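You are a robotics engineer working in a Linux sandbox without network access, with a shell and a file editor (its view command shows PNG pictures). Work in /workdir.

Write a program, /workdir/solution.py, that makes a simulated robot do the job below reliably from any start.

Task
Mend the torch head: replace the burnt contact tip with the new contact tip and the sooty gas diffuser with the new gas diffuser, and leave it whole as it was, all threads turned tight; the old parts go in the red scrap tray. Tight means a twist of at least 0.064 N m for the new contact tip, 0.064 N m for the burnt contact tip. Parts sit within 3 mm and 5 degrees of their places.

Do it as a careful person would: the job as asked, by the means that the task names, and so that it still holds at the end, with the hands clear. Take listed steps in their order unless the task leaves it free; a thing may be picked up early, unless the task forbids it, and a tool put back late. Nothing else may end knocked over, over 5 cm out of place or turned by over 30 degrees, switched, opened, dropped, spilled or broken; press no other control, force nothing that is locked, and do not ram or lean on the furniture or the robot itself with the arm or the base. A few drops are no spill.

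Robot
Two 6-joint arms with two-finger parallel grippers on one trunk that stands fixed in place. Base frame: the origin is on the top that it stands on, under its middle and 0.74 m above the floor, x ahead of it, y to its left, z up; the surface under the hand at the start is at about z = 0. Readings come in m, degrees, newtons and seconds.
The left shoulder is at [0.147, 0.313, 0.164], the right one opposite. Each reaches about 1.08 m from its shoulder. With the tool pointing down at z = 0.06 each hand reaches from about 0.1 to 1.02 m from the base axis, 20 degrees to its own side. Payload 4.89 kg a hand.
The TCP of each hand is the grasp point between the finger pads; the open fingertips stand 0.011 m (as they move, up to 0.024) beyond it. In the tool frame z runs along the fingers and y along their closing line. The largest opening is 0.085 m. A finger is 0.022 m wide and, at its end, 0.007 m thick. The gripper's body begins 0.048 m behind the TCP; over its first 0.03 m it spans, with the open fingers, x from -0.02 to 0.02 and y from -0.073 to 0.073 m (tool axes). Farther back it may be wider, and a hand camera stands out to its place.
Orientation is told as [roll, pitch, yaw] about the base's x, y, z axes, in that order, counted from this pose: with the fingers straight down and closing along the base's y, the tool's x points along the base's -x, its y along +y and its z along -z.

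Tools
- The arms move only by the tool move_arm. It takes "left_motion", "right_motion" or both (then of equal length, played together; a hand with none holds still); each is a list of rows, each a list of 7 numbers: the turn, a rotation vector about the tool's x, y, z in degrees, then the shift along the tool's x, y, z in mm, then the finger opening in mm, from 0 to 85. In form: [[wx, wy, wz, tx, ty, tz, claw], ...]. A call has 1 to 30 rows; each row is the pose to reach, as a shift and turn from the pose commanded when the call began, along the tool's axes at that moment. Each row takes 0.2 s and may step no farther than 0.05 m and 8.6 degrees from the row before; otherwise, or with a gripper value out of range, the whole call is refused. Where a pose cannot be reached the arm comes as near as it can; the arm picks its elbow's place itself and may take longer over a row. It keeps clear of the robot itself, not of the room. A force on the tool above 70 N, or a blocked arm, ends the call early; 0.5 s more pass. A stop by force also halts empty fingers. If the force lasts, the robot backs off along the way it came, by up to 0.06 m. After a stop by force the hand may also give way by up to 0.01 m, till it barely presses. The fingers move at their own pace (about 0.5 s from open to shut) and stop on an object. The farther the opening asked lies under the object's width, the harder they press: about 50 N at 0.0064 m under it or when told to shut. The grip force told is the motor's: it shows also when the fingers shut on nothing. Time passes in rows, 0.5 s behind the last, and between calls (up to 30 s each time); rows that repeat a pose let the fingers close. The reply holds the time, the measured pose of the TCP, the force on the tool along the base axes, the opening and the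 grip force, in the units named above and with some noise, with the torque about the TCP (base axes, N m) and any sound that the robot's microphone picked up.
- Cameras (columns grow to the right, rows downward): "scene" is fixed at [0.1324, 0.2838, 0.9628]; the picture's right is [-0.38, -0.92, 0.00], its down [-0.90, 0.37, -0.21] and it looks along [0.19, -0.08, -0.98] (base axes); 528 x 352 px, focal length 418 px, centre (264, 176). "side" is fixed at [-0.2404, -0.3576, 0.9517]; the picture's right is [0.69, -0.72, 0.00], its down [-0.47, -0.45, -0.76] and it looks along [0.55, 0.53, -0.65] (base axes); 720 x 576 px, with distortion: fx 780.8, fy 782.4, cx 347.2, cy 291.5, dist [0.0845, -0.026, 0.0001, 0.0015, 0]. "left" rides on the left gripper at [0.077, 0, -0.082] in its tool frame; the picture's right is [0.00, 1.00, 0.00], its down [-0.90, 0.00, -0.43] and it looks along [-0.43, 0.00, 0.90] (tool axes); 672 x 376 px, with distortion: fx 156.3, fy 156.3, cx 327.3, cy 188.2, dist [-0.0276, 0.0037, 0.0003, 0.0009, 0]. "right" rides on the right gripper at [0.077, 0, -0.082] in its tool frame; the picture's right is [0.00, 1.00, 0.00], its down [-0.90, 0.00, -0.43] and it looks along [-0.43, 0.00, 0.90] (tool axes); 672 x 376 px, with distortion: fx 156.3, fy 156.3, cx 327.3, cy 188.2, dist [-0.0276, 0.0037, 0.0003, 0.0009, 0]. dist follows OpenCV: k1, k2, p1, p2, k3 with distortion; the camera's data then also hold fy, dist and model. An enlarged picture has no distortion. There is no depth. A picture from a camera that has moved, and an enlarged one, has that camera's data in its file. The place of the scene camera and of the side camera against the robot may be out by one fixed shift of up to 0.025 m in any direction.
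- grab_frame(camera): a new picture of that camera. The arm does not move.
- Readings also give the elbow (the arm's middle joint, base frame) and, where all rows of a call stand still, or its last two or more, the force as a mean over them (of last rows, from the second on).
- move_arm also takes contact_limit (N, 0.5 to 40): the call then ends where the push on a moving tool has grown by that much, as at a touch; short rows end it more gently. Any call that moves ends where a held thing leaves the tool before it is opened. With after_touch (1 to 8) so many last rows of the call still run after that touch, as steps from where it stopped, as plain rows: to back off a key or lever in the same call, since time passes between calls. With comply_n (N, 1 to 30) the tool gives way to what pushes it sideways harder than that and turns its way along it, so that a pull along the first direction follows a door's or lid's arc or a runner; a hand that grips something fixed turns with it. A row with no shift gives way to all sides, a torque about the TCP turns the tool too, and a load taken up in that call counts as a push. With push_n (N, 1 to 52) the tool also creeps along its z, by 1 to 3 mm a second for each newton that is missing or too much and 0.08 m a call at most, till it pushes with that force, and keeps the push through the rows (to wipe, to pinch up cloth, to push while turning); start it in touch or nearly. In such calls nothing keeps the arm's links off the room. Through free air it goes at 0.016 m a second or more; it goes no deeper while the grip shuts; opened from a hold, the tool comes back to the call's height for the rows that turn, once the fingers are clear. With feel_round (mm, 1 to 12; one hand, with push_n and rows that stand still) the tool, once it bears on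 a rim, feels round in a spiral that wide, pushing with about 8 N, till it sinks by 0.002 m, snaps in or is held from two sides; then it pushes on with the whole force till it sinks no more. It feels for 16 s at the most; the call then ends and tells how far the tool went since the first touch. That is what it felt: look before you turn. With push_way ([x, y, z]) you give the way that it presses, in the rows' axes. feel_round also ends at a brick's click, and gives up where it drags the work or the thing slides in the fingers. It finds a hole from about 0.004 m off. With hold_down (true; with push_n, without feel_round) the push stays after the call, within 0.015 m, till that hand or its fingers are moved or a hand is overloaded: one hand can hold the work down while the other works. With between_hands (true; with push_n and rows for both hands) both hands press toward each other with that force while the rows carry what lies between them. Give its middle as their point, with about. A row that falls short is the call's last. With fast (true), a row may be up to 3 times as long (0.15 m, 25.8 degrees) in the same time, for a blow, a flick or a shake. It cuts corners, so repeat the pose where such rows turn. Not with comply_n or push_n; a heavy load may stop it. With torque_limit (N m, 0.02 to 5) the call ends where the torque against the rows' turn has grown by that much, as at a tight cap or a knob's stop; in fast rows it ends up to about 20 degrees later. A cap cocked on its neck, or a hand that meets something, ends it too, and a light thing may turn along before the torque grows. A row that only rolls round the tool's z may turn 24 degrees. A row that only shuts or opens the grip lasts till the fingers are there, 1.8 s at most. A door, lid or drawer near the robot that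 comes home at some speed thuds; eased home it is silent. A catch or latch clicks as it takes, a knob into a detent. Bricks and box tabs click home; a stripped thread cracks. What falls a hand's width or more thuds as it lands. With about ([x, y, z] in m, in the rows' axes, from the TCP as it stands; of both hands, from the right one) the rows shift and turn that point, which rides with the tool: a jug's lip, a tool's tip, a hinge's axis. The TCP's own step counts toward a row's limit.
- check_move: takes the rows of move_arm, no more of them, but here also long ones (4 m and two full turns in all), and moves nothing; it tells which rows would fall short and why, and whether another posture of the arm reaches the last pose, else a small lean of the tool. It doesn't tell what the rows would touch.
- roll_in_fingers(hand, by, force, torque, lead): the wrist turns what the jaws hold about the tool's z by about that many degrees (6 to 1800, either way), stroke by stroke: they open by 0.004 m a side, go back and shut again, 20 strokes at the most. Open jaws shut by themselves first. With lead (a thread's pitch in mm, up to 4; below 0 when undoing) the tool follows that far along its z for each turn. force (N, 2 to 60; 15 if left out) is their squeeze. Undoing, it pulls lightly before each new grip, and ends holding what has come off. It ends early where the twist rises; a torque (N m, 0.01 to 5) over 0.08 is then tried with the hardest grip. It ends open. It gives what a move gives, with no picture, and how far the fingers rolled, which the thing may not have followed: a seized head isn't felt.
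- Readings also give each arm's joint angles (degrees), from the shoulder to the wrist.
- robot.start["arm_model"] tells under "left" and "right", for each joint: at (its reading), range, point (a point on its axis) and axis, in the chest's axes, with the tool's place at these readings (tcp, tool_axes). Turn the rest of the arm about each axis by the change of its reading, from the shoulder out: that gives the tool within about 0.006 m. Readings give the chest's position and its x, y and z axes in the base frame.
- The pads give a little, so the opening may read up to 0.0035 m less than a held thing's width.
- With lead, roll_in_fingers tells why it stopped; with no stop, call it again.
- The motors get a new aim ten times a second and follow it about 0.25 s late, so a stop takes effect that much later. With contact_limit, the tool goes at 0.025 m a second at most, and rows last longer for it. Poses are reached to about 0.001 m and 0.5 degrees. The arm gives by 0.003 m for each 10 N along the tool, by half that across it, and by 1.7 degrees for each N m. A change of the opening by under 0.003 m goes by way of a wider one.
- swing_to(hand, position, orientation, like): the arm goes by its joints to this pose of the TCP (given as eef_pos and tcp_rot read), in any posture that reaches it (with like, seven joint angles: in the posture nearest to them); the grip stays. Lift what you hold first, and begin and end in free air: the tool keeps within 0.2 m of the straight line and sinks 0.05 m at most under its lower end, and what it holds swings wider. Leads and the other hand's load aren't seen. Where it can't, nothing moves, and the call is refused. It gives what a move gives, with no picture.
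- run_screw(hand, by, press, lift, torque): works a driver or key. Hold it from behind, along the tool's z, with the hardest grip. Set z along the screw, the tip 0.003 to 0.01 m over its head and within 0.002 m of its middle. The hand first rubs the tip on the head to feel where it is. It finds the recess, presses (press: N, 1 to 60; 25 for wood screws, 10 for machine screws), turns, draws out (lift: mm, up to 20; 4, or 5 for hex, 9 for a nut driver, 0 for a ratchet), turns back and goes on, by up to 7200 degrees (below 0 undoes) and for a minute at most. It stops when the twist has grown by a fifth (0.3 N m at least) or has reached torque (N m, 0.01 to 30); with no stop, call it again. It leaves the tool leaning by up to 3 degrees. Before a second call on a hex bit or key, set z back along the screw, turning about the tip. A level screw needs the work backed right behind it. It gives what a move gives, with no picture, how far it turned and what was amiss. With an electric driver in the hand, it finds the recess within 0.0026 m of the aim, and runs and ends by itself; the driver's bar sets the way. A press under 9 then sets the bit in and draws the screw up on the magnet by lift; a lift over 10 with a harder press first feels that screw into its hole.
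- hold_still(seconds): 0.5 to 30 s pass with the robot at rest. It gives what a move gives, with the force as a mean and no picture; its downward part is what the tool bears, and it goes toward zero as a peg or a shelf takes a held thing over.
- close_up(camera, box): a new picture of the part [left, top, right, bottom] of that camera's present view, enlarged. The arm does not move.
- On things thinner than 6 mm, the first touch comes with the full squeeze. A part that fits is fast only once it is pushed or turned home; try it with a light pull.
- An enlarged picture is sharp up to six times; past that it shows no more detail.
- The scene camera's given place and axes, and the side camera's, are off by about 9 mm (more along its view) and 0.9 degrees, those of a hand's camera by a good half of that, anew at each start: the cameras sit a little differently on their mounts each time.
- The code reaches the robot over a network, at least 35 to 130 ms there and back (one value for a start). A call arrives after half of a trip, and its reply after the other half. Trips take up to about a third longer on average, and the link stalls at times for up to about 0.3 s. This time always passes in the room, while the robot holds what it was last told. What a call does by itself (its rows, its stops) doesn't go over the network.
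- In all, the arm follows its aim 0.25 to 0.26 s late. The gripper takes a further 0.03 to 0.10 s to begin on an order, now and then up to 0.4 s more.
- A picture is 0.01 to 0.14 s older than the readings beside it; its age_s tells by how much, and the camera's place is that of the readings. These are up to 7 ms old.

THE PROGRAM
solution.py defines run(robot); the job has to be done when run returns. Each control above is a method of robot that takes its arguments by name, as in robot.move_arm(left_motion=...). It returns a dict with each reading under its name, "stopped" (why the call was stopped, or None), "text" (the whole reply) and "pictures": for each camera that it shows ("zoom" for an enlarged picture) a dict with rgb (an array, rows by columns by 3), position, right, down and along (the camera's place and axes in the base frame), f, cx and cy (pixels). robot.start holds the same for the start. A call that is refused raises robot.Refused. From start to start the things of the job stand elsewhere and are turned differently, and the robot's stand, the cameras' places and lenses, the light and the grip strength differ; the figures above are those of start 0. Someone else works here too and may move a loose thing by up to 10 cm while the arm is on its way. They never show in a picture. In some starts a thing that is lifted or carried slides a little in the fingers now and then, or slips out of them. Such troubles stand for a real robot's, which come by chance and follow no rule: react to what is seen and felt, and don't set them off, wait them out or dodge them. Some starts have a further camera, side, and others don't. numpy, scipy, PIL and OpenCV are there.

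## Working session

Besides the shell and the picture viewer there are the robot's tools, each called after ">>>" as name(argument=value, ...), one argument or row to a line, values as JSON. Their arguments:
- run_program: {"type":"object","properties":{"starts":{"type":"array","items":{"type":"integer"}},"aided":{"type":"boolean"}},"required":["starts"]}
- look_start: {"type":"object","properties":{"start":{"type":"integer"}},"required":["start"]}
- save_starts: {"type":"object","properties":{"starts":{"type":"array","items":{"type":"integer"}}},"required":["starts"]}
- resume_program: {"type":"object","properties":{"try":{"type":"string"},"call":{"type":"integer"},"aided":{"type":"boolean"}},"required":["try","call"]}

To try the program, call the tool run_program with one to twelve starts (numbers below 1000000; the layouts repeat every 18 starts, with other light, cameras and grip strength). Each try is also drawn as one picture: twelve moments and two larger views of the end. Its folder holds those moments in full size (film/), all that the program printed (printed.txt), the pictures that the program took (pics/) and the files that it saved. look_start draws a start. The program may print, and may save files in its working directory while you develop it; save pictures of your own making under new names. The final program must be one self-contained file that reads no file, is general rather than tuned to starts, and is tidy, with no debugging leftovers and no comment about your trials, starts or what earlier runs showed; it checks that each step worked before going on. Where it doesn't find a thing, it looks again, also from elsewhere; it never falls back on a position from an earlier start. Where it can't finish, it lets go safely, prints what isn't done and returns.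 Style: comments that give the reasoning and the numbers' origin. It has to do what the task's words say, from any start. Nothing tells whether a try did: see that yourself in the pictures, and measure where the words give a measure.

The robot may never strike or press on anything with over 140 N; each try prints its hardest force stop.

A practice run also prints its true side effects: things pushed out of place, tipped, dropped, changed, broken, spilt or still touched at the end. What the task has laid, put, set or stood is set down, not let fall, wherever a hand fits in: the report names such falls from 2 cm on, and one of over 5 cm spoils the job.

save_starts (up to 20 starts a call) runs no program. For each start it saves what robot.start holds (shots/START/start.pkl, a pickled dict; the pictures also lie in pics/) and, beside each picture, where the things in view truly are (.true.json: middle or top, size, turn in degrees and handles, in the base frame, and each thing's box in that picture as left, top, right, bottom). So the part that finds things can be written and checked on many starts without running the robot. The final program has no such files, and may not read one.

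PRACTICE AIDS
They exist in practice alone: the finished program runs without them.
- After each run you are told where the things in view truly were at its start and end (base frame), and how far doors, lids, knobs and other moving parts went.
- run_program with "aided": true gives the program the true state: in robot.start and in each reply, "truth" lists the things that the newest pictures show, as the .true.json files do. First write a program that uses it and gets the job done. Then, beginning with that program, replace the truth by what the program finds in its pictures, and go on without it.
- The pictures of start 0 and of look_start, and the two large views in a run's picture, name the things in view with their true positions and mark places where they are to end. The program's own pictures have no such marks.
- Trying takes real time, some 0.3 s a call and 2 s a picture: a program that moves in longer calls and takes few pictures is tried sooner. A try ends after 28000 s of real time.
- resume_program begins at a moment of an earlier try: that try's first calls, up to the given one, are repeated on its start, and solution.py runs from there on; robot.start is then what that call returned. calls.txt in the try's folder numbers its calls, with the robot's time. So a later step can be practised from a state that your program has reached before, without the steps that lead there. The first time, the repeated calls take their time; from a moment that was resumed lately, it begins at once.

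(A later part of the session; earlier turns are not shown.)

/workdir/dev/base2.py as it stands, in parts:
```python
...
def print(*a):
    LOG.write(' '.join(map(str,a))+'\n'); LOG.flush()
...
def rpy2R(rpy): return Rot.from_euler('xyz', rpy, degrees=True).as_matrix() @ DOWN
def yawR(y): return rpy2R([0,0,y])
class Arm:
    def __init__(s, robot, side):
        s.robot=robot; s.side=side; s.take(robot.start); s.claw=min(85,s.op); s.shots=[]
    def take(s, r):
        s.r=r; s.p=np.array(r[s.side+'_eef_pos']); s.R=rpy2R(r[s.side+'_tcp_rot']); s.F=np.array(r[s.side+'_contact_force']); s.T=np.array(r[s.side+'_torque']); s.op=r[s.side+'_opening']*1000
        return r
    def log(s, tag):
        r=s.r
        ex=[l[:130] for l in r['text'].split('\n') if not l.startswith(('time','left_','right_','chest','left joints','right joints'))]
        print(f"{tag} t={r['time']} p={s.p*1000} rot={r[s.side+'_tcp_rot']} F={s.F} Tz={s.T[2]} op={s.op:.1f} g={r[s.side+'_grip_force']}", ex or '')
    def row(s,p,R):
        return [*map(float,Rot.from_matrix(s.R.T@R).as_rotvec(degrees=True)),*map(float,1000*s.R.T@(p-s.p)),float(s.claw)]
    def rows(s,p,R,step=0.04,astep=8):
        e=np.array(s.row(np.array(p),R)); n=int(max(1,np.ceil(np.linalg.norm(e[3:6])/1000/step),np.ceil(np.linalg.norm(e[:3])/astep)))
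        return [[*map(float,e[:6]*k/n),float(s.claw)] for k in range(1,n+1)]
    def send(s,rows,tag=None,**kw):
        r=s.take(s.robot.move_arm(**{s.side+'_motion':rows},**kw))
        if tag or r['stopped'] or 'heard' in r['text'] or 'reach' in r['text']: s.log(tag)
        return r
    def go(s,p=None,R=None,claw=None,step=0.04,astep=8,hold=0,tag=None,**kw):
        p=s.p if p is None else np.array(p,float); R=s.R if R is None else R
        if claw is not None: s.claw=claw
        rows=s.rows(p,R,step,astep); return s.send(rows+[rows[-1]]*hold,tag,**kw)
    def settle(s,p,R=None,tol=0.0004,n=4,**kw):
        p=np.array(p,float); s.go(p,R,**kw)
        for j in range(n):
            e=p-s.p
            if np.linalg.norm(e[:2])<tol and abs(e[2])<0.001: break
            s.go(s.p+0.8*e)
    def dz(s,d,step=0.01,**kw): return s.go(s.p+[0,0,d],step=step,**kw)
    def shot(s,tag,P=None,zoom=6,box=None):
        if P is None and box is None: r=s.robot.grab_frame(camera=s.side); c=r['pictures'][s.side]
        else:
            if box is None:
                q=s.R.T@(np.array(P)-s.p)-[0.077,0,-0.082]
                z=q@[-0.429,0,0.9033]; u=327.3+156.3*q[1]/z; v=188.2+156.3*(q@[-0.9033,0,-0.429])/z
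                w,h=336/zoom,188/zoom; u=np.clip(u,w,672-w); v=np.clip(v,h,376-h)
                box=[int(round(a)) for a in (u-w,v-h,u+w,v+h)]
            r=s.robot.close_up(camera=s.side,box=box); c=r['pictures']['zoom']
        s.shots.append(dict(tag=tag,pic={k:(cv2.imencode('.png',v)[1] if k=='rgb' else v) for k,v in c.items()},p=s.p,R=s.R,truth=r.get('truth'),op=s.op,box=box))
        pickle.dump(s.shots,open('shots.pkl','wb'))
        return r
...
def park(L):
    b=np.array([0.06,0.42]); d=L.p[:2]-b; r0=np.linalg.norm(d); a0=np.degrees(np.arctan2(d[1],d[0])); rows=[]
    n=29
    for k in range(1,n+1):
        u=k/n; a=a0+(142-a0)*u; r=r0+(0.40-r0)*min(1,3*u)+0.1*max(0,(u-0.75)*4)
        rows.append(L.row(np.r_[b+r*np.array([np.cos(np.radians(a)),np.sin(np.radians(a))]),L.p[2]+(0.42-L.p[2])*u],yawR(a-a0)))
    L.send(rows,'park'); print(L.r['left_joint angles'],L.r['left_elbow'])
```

View /tmp/v/a.png

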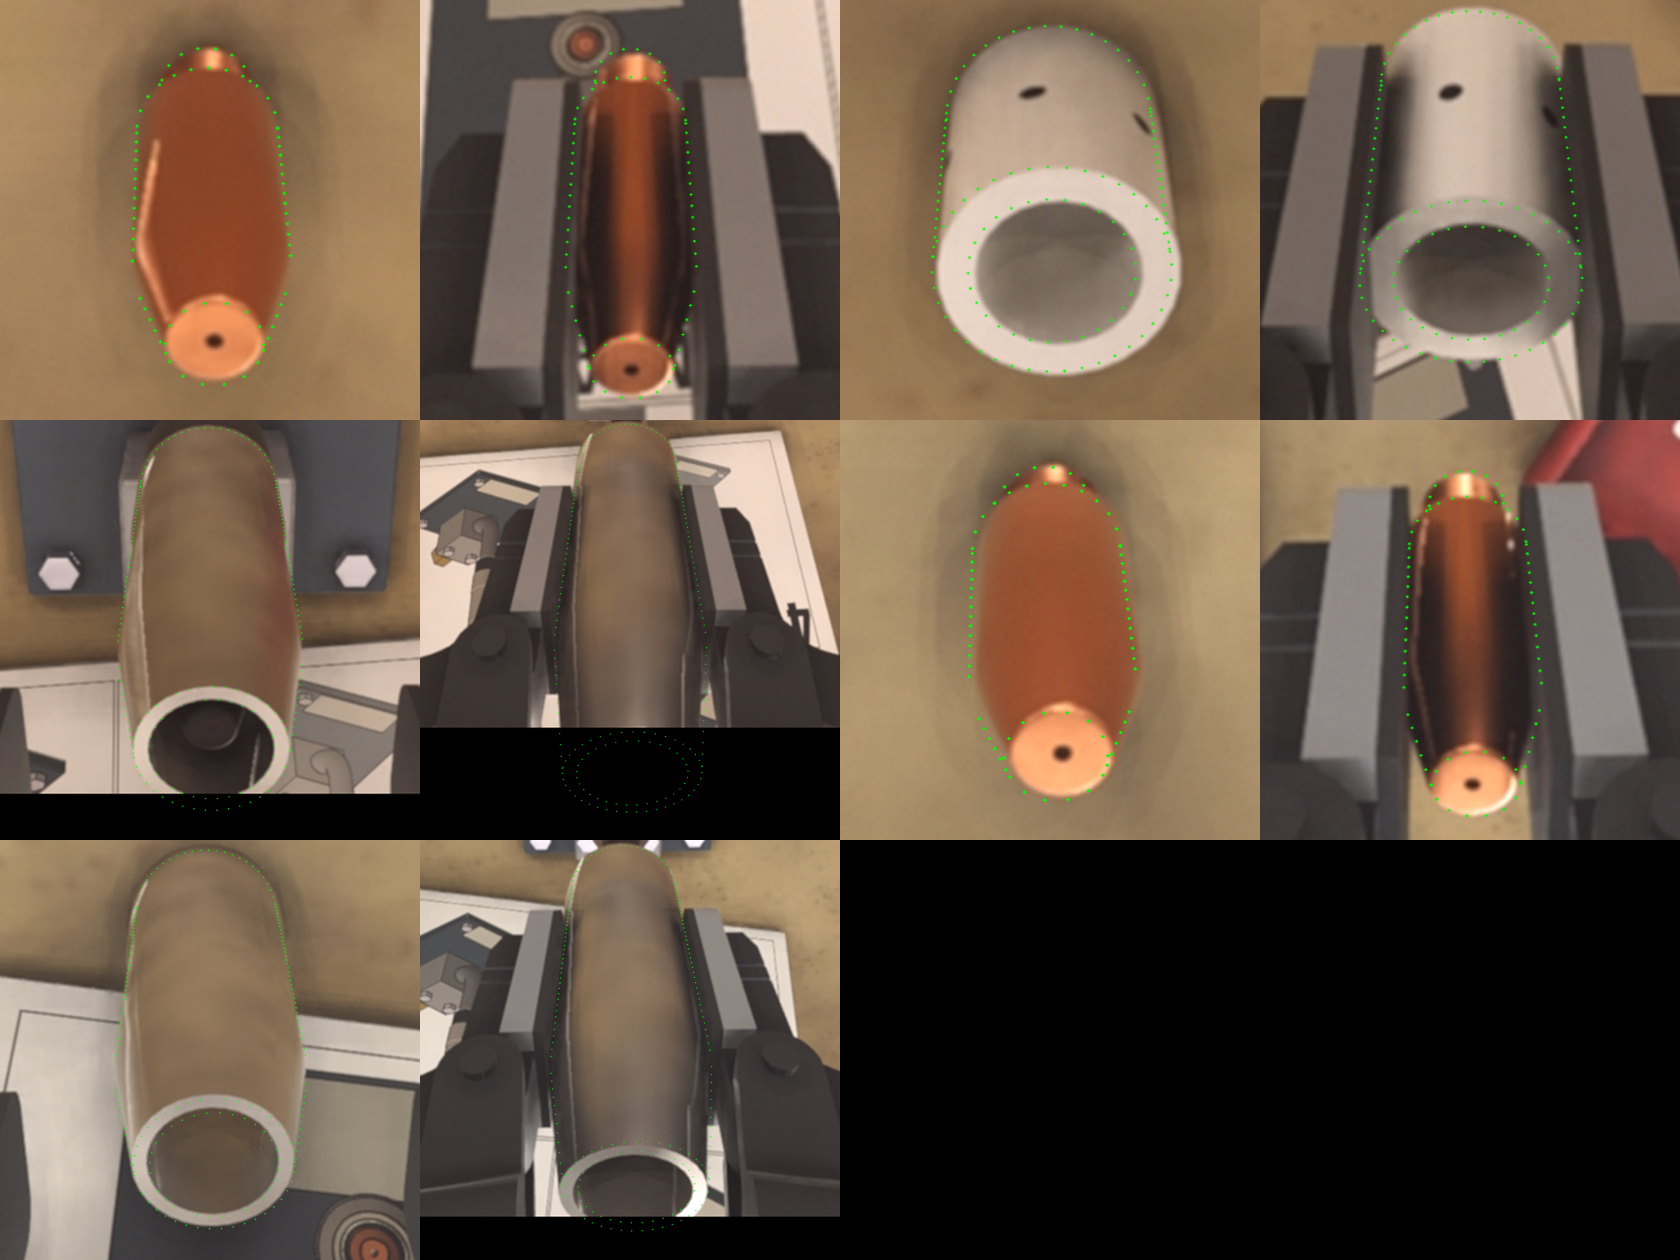

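```bash
cd /workdir; python3 - <<'E'
s=open('dev/base2.py').read()
s=s.replace("        s.shots.append(dict(tag=tag","        s.take(r)\n        s.shots.append(dict(tag=tag")
s=s.replace("s.shots=[]\n","s.shots=[]; s.cp=s.p.copy(); s.cR=s.R.copy()\n",1)
s=s.replace("""        r=s.take(s.robot.move_arm(**{s.side+'_motion':rows},**kw))
""","""        r=s.take(s.robot.move_arm(**{s.side+'_motion':rows},**kw))
        e=np.array(rows[-1]); s.cp=s.cp+s.cR@e[3:6]/1000; s.cR=s.cR@Rot.from_rotvec(e[:3],degrees=True).as_matrix()
        if r['stopped'] or 'push_n' in kw: s.cp=s.p.copy(); s.cR=s.R.copy()
        TR.append([*(1000*(s.p-s.cp)),*Rot.from_matrix(s.R@s.cR.T).as_rotvec(degrees=True),np.linalg.norm(e[3:6]),float(bool(r['stopped']))]); np.savetxt('track.txt',TR,fmt='%.2f')
""")
s=s.replace("DOWN =","TR=[]\nDOWN =",1)
open('dev/base3.py','w').write(s)
E
cat > dev/e11.py <<'E'
def run(robot):
    L=Arm(robot,'left'); A=Arm(robot,'right'); K={}
    def upd(r):
        for t in r['truth']:
            if 'centre' in t and 'hose' not in t['name']: K[t['name']]=t
    upd(robot.start); park(L)
    A.go([0.33,0.12,0.38],yawR(0),hold=1)
    upd(A.shot('survey2',box=[160,20,496,208]))
    x,y=K['shroud nozzle']['centre'][:2]
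    r=robot.check_move(right_motion=[A.row(np.array([0.3,0.1,0.1]),yawR(20)),A.row(np.array([0.09,0.0,0.03]),yawR(0)),A.row(np.array([1.3,0.1,0.1]),yawR(20))]); print({k:v for k,v in r.items() if k not in ('truth','pictures')})
    r=robot.check_move(right_motion=[A.row(np.array([0.3,0.1,0.1]),yawR(20))]); print({k:v for k,v in r.items() if k not in ('truth','pictures')})
    for yaw,d in ((0,[0,-0.07,0.29]),(0,[0,0,0.23]),(80,[0,0,0.23]),(-80,[0,0,0.23])):
        A.go(np.array([x,y,0])+d,yawR(yaw),hold=2); A.shot('cal',[x,y,0.12],3)
    spots=[np.array(s) for s in ([0.27,-0.1],[0.2,0.0],[0.37,-0.04],[0.22,0.17],[0.3,-0.02])]
    def pick(nm,c,h,w):
        A.go([c[0],c[1],0.24],yawR(0),claw=w+16); A.go([c[0],c[1],c[2]+h+0.04],hold=1); upd(A.shot('near '+nm,np.array(c)+[0,0,0.005],4))
        c=K[nm]['centre']; A.settle([c[0],c[1],c[2]+h]); A.go(claw=w-7,hold=3,tag='grip '+nm)
    def drop(nm,P,w):
        A.dz(0.03,step=0.005); A.go([A.p[0],A.p[1],0.24]); A.go([*P,0.24],yawR(30)); A.go([*P,0.15],rpy2R([0,25,30])); A.go(claw=w+16,hold=1,tag='drop '+nm); A.go([0.33,0.12,0.38],yawR(0),hold=1)
        upd(A.shot('resurvey',box=[160,20,496,208])); print(K[nm]); c=K[nm]['centre']
        upd(A.shot('far '+nm,c)); c=K[nm]['centre']
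        for yaw in (0,70):
            A.go([c[0],c[1],0.24],yawR(yaw)); A.go([c[0],c[1],0.11],hold=1); upd(A.shot('lie '+nm,c,4)); A.go([c[0],c[1],0.24])
        print(K[nm])
    pick('shroud nozzle',[x,y,0.143],0.007,27); drop('shroud nozzle',spots[0],27)
    K['sooty gas diffuser']=dict(centre=[x,y,0.141]); pick('sooty gas diffuser',[x,y,0.141],0.016,20); drop('sooty gas diffuser',spots[1],20)
    A.go([x,y,0.24],yawR(0),claw=26); A.go([x,y,0.21],hold=1); A.shot('torch burnt',[x,y,0.145],4)
    def roll(a,dz,claw,**kw):
        n=int(np.ceil(abs(a)/24)); A.claw=claw
        try: return A.send([[0,0,a*k/n,0,0,dz*k/n,claw] for k in range(1,n+1)],f'roll {a}',**kw)
        except robot.Refused as e:
            print('REFUSED',e); return A.send([[0,0,a*k/n,0,0,0,claw] for k in range(1,n+1)],f'roll {a}',**kw)
    print(A.r["right joints allow a turn about the tool's z of"])
    roll(130,0,26); A.settle([x,y,0.173])
    for k in range(9):
        A.go(claw=5,hold=2); roll(-260,-1.1,5)
        A.send([[0,0,0,0,0,-1,5]]+[[0,0,0,0,0,-2,5]]*4,'pull')
        if A.F[2]>-2: break
        z=A.p[2]; A.send([[0,0,0,0,0,2,20]]*2); roll(260,0,20); A.settle([x,y,z-0.0005],n=2)
    drop('burnt contact tip',spots[2],12)
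    for yaw in (0,60):
        A.go([x,y,0.24],yawR(yaw)); A.go([x,y,0.2],hold=1); A.shot('torch bare',[x,y,0.135],5)
    A.go([x,y,0.24])
    pick('new contact tip',K['new contact tip']['centre'],0.016,12); A.go([*A.p[:2],0.24]); A.go([x,y,0.24],yawR(0)); A.go([x,y,0.2],hold=1); upd(A.shot('hand new contact tip',A.p+A.R[:,2]*0.02,6))
    for off in (0,0.6,1.0,1.5,2.0,3.0):
        A.settle([x+off/1000,y,0.186],tol=0.0003); p=A.p.copy(); A.dz(-0.011,step=0.001,contact_limit=3); A.log(f'capture {1000*(p-[x,y,0])}')
        if A.p[2]>0.180: A.send([[0,0,0,0,0,0,5]]*3,'feel',push_n=6,feel_round=2)
        A.go([*A.p[:2],0.19],step=0.002)
    drop('new contact tip',spots[3],12)
    pick('new gas diffuser',K['new gas diffuser']['centre'],0.016,20); drop('new gas diffuser',spots[4],20)
E
cat dev/base3.py dev/e11.py > solution.py
```

```text
(no output)
```

>>> run_program(
  starts=[2,3,4,5],
  aided=true,
)

```text
start 2: the program crashed; ended at 9 s after 3 calls; force stops 0; side effects: none; picture: runs/013_start2/film.png
truly, at the start (base frame, m): new gas diffuser middle [0.278, 0.035, 0.014], turned -47.0 degrees; new contact tip middle [0.429, -0.124, 0.02], turned 174.0 degrees; shroud nozzle middle [0.385, 0.095, 0.143], turned -90.0 degrees; burnt contact tip middle [0.385, 0.095, 0.157], turned -90.0 degrees; red scrap tray top [0.378, 0.247, 0.004], turned -70.0 degrees; torch leaflet middle [0.599, 0.004, 0.133], turned -85.0 degrees; wooden tip block middle [0.344, -0.002, 0.007], turned -100.0 degrees; red scrap tray middle [0.378, 0.247, 0.011], turned -70.0 degrees
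truly, at the end (base frame, m): new gas diffuser middle [0.278, 0.035, 0.014], turned -47.0 degrees; new contact tip middle [0.429, -0.124, 0.02], turned 174.0 degrees; shroud nozzle middle [0.385, 0.095, 0.143], turned -90.0 degrees; burnt contact tip middle [0.385, 0.095, 0.157], turned -90.0 degrees; red scrap tray top [0.378, 0.247, 0.004], turned -70.0 degrees; wooden tip block middle [0.344, -0.002, 0.007], turned -100.0 degrees; red scrap tray middle [0.378, 0.247, 0.011], turned -70.0 degrees; torch leaflet middle [0.599, 0.004, 0.133], turned -85.0 degrees
Traceback (most recent call last):
  File "solution.py", line 74, in run
    upd(A.shot('survey2',box=[160,20,496,208]))
        ~~~~~~^^^^^^^^^^^^^^^^^^^^^^^^^^^^^^^^
  File "solution.py", line 53, in shot
    s.take(r)
    ~~~~~~^^^
  File "solution.py", line 15, in take
    s.r=r; s.p=np.array(r[s.side+'_eef_pos']); s.R=rpy2R(r[s.side+'_tcp_rot']); s.F=np.array(r[s.side+'_contact_force']); s.T=np.array(r[s.side+'_torque']); s.op=r[s.side+'_opening']*1000
                        ~^^^^^^^^^^^^^^^^^^^
KeyError: 'right_eef_pos'

start 3: the program crashed; ended at 9 s after 3 calls; force stops 0; side effects: none; picture: runs/013_start3/film.png
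truly, at the start (base frame, m): new gas diffuser middle [0.204, 0.088, 0.014], turned 106.0 degrees; new contact tip middle [0.405, -0.071, 0.02], turned -29.0 degrees; shroud nozzle middle [0.385, 0.095, 0.143], turned -90.0 degrees; burnt contact tip middle [0.385, 0.095, 0.157], turned -90.0 degrees; red scrap tray top [0.299, 0.25, 0.004], turned -99.0 degrees; torch leaflet middle [0.596, 0.092, 0.133], turned -88.0 degrees
truly, at the end (base frame, m): new gas diffuser middle [0.204, 0.088, 0.014], turned 106.0 degrees; new contact tip middle [0.405, -0.071, 0.02], turned -29.0 degrees; shroud nozzle middle [0.385, 0.095, 0.143], turned -90.0 degrees; burnt contact tip middle [0.385, 0.095, 0.157], turned -90.0 degrees; red scrap tray top [0.299, 0.25, 0.004], turned -99.0 degrees; torch leaflet middle [0.596, 0.092, 0.133], turned -88.0 degrees; red scrap tray middle [0.299, 0.25, 0.011], turned -99.0 degrees; wooden tip block middle [0.255, -0.068, 0.007], turned -117.0 degrees
Traceback (most recent call last):
  File "solution.py", line 74, in run
    upd(A.shot('survey2',box=[160,20,496,208]))
        ~~~~~~^^^^^^^^^^^^^^^^^^^^^^^^^^^^^^^^
  File "solution.py", line 53, in shot
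    s.take(r)
    ~~~~~~^^^
  File "solution.py", line 15, in take
    s.r=r; s.p=np.array(r[s.side+'_eef_pos']); s.R=rpy2R(r[s.side+'_tcp_rot']); s.F=np.array(r[s.side+'_contact_force']); s.T=np.array(r[s.side+'_torque']); s.op=r[s.side+'_opening']*1000
                        ~^^^^^^^^^^^^^^^^^^^
KeyError: 'right_eef_pos'

start 4: the program crashed; ended at 9 s after 3 calls; force stops 0; side effects: none; picture: runs/013_start4/film.png
truly, at the start (base frame, m): new gas diffuser middle [0.248, 0.13, 0.014], turned 33.0 degrees; new contact tip middle [0.366, 0.194, 0.02], turned 102.0 degrees; shroud nozzle middle [0.335, 0.095, 0.143], turned -90.0 degrees; burnt contact tip middle [0.335, 0.095, 0.157], turned -90.0 degrees; red scrap tray top [0.322, 0.29, 0.004], turned -91.0 degrees; torch leaflet middle [0.536, 0.193, 0.133], turned -88.0 degrees
truly, at the end (base frame, m): new gas diffuser middle [0.248, 0.13, 0.014], turned 33.0 degrees; new contact tip middle [0.366, 0.194, 0.02], turned 102.0 degrees; shroud nozzle middle [0.335, 0.095, 0.143], turned -90.0 degrees; burnt contact tip middle [0.335, 0.095, 0.157], turned -90.0 degrees; sooty gas diffuser middle [0.335, 0.095, 0.141], turned -90.0 degrees; red scrap tray top [0.322, 0.29, 0.004], turned -91.0 degrees; torch leaflet middle [0.536, 0.193, 0.133], turned -88.0 degrees; red scrap tray middle [0.322, 0.29, 0.011], turned -91.0 degrees; wooden tip block middle [0.205, -0.064, 0.007], turned -95.0 degrees
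Traceback (most recent call last):
  File "solution.py", line 74, in run
    upd(A.shot('survey2',box=[160,20,496,208]))
        ~~~~~~^^^^^^^^^^^^^^^^^^^^^^^^^^^^^^^^
  File "solution.py", line 53, in shot
    s.take(r)
    ~~~~~~^^^
  File "solution.py", line 15, in take
    s.r=r; s.p=np.array(r[s.side+'_eef_pos']); s.R=rpy2R(r[s.side+'_tcp_rot']); s.F=np.array(r[s.side+'_contact_force']); s.T=np.array(r[s.side+'_torque']); s.op=r[s.side+'_opening']*1000
                        ~^^^^^^^^^^^^^^^^^^^
KeyError: 'right_eef_pos'

start 5: the program crashed; ended at 9 s after 3 calls; force stops 0; side effects: none; picture: runs/013_start5/film.png
truly, at the start (base frame, m): new gas diffuser middle [0.363, 0.21, 0.014], turned -93.0 degrees; new contact tip middle [0.19, 0.22, 0.02], turned -165.0 degrees; shroud nozzle middle [0.335, 0.095, 0.143], turned -90.0 degrees; burnt contact tip middle [0.335, 0.095, 0.157], turned -90.0 degrees; red scrap tray top [0.307, 0.307, 0.004], turned -120.0 degrees; torch leaflet middle [0.548, -0.011, 0.133], turned -99.0 degrees; wooden tip block middle [0.178, -0.007, 0.007], turned -111.0 degrees
truly, at the end (base frame, m): new gas diffuser middle [0.363, 0.21, 0.014], turned -93.0 degrees; new contact tip middle [0.19, 0.22, 0.02], turned -165.0 degrees; shroud nozzle middle [0.335, 0.095, 0.143], turned -90.0 degrees; burnt contact tip middle [0.335, 0.095, 0.157], turned -90.0 degrees; sooty gas diffuser middle [0.335, 0.095, 0.141], turned -90.0 degrees; red scrap tray top [0.307, 0.307, 0.004], turned -120.0 degrees; torch leaflet middle [0.548, -0.011, 0.133], turned -99.0 degrees; red scrap tray middle [0.307, 0.307, 0.011], turned -120.0 degrees; wooden tip block middle [0.178, -0.007, 0.007], turned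 -111.0 degrees
Traceback (most recent call last):
  File "solution.py", line 74, in run
    upd(A.shot('survey2',box=[160,20,496,208]))
        ~~~~~~^^^^^^^^^^^^^^^^^^^^^^^^^^^^^^^^
  File "solution.py", line 53, in shot
    s.take(r)
    ~~~~~~^^^
  File "solution.py", line 15, in take
    s.r=r; s.p=np.array(r[s.side+'_eef_pos']); s.R=rpy2R(r[s.side+'_tcp_rot']); s.F=np.array(r[s.side+'_contact_force']); s.T=np.array(r[s.side+'_torque']); s.op=r[s.side+'_opening']*1000
                        ~^^^^^^^^^^^^^^^^^^^
KeyError: 'right_eef_pos'
```

```bash
cd /workdir; sed -i '/^        s.take(r)$/d' dev/base3.py; cat dev/base3.py dev/e11.py > solution.py; grep -n "s.take" solution.py
```

```text
13:        s.robot=robot; s.side=side; s.take(robot.start); s.claw=min(85,s.op); s.shots=[]; s.cp=s.p.copy(); s.cR=s.R.copy()
27:        r=s.take(s.robot.move_arm(**{s.side+'_motion':rows},**kw))
```

>>> run_program(
  starts=[2,3,5],
  aided=true,
)

```text
start 2: the program ran to its end; ended at 305 s after 219 calls; force stops 0; side effects: none; picture: runs/014_start2/film.png
truly, at the start (base frame, m): new gas diffuser middle [0.278, 0.035, 0.014], turned -47.0 degrees; new contact tip middle [0.429, -0.124, 0.02], turned 174.0 degrees; shroud nozzle middle [0.385, 0.095, 0.143], turned -90.0 degrees; burnt contact tip middle [0.385, 0.095, 0.157], turned -90.0 degrees; red scrap tray top [0.378, 0.247, 0.004], turned -70.0 degrees; torch leaflet middle [0.599, 0.004, 0.133], turned -85.0 degrees; wooden tip block middle [0.344, -0.002, 0.007], turned -100.0 degrees; red scrap tray middle [0.378, 0.247, 0.011], turned -70.0 degrees
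truly, at the end (base frame, m): new gas diffuser middle [0.238, -0.053, 0.014], turned -105.0 degrees; new contact tip middle [0.314, 0.229, 0.006], turned 122.0 degrees; shroud nozzle middle [0.284, -0.094, 0.014], turned -62.0 degrees; burnt contact tip middle [0.482, 0.03, 0.006], turned 144.0 degrees; sooty gas diffuser middle [0.185, -0.007, 0.014], turned -64.0 degrees; red scrap tray top [0.378, 0.247, 0.004], turned -70.0 degrees; wooden tip block middle [0.344, -0.002, 0.007], turned -100.0 degrees; torch leaflet middle [0.599, 0.004, 0.133], turned -85.0 degrees; blue hose plug middle [0.219, -0.375, 0.008], turned -90.0 degrees; red scrap tray middle [0.378, 0.247, 0.011], turned -70.0 degrees; blue air hose middle [0.385, -0.375, 0.005]; black hose plug middle [0.219, -0.434, 0.007], turned -90.0 degrees

start 3: the program ran to its end; ended at 290 s after 213 calls; force stops 1, the hardest at 70 N; side effects: diffuser worn was dropped, not set down; picture: runs/014_start3/film.png
truly, at the start (base frame, m): new gas diffuser middle [0.204, 0.088, 0.014], turned 106.0 degrees; new contact tip middle [0.405, -0.071, 0.02], turned -29.0 degrees; shroud nozzle middle [0.385, 0.095, 0.143], turned -90.0 degrees; burnt contact tip middle [0.385, 0.095, 0.157], turned -90.0 degrees; red scrap tray top [0.299, 0.25, 0.004], turned -99.0 degrees; torch leaflet middle [0.596, 0.092, 0.133], turned -88.0 degrees
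truly, at the end (base frame, m): new gas diffuser middle [0.265, -0.042, 0.014], turned 135.0 degrees; new contact tip middle [0.32, 0.064, 0.006], turned 99.0 degrees; shroud nozzle middle [0.306, -0.125, 0.014], turned 128.0 degrees; burnt contact tip middle [0.385, 0.095, 0.161], turned -135.0 degrees; sooty gas diffuser middle [0.165, -0.021, 0.01], turned -59.0 degrees; red scrap tray top [0.299, 0.25, 0.004], turned -99.0 degrees; wooden tip block middle [0.231, -0.038, 0.007], turned -174.0 degrees; red scrap tray middle [0.299, 0.25, 0.011], turned -99.0 degrees; torch leaflet middle [0.596, 0.092, 0.133], turned -88.0 degrees; blue hose plug middle [0.219, -0.375, 0.008], turned -90.0 degrees; blue air hose middle [0.385, -0.375, 0.005]

start 5: the program ran to its end; ended at 281 s after 203 calls; force stops 2, the hardest at 70 N; side effects: tip worn was dropped, not set down; picture: runs/014_start5/film.png
truly, at the start (base frame, m): new gas diffuser middle [0.363, 0.21, 0.014], turned -93.0 degrees; new contact tip middle [0.19, 0.22, 0.02], turned -165.0 degrees; shroud nozzle middle [0.335, 0.095, 0.143], turned -90.0 degrees; burnt contact tip middle [0.335, 0.095, 0.157], turned -90.0 degrees; red scrap tray top [0.307, 0.307, 0.004], turned -120.0 degrees; torch leaflet middle [0.548, -0.011, 0.133], turned -99.0 degrees; wooden tip block middle [0.178, -0.007, 0.007], turned -111.0 degrees
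truly, at the end (base frame, m): new gas diffuser middle [0.288, -0.026, 0.014], turned -74.0 degrees; new contact tip middle [0.235, 0.178, 0.006], turned -60.0 degrees; shroud nozzle middle [0.268, -0.102, 0.014], turned -61.0 degrees; burnt contact tip middle [0.435, 0.016, 0.006], turned -176.0 degrees; red scrap tray top [0.307, 0.307, 0.004], turned -120.0 degrees; wooden tip block middle [0.178, -0.007, 0.007], turned -111.0 degrees; torch leaflet middle [0.548, -0.011, 0.133], turned -99.0 degrees; red scrap tray middle [0.307, 0.307, 0.011], turned -120.0 degrees; blue air hose middle [0.335, -0.375, 0.005]
```

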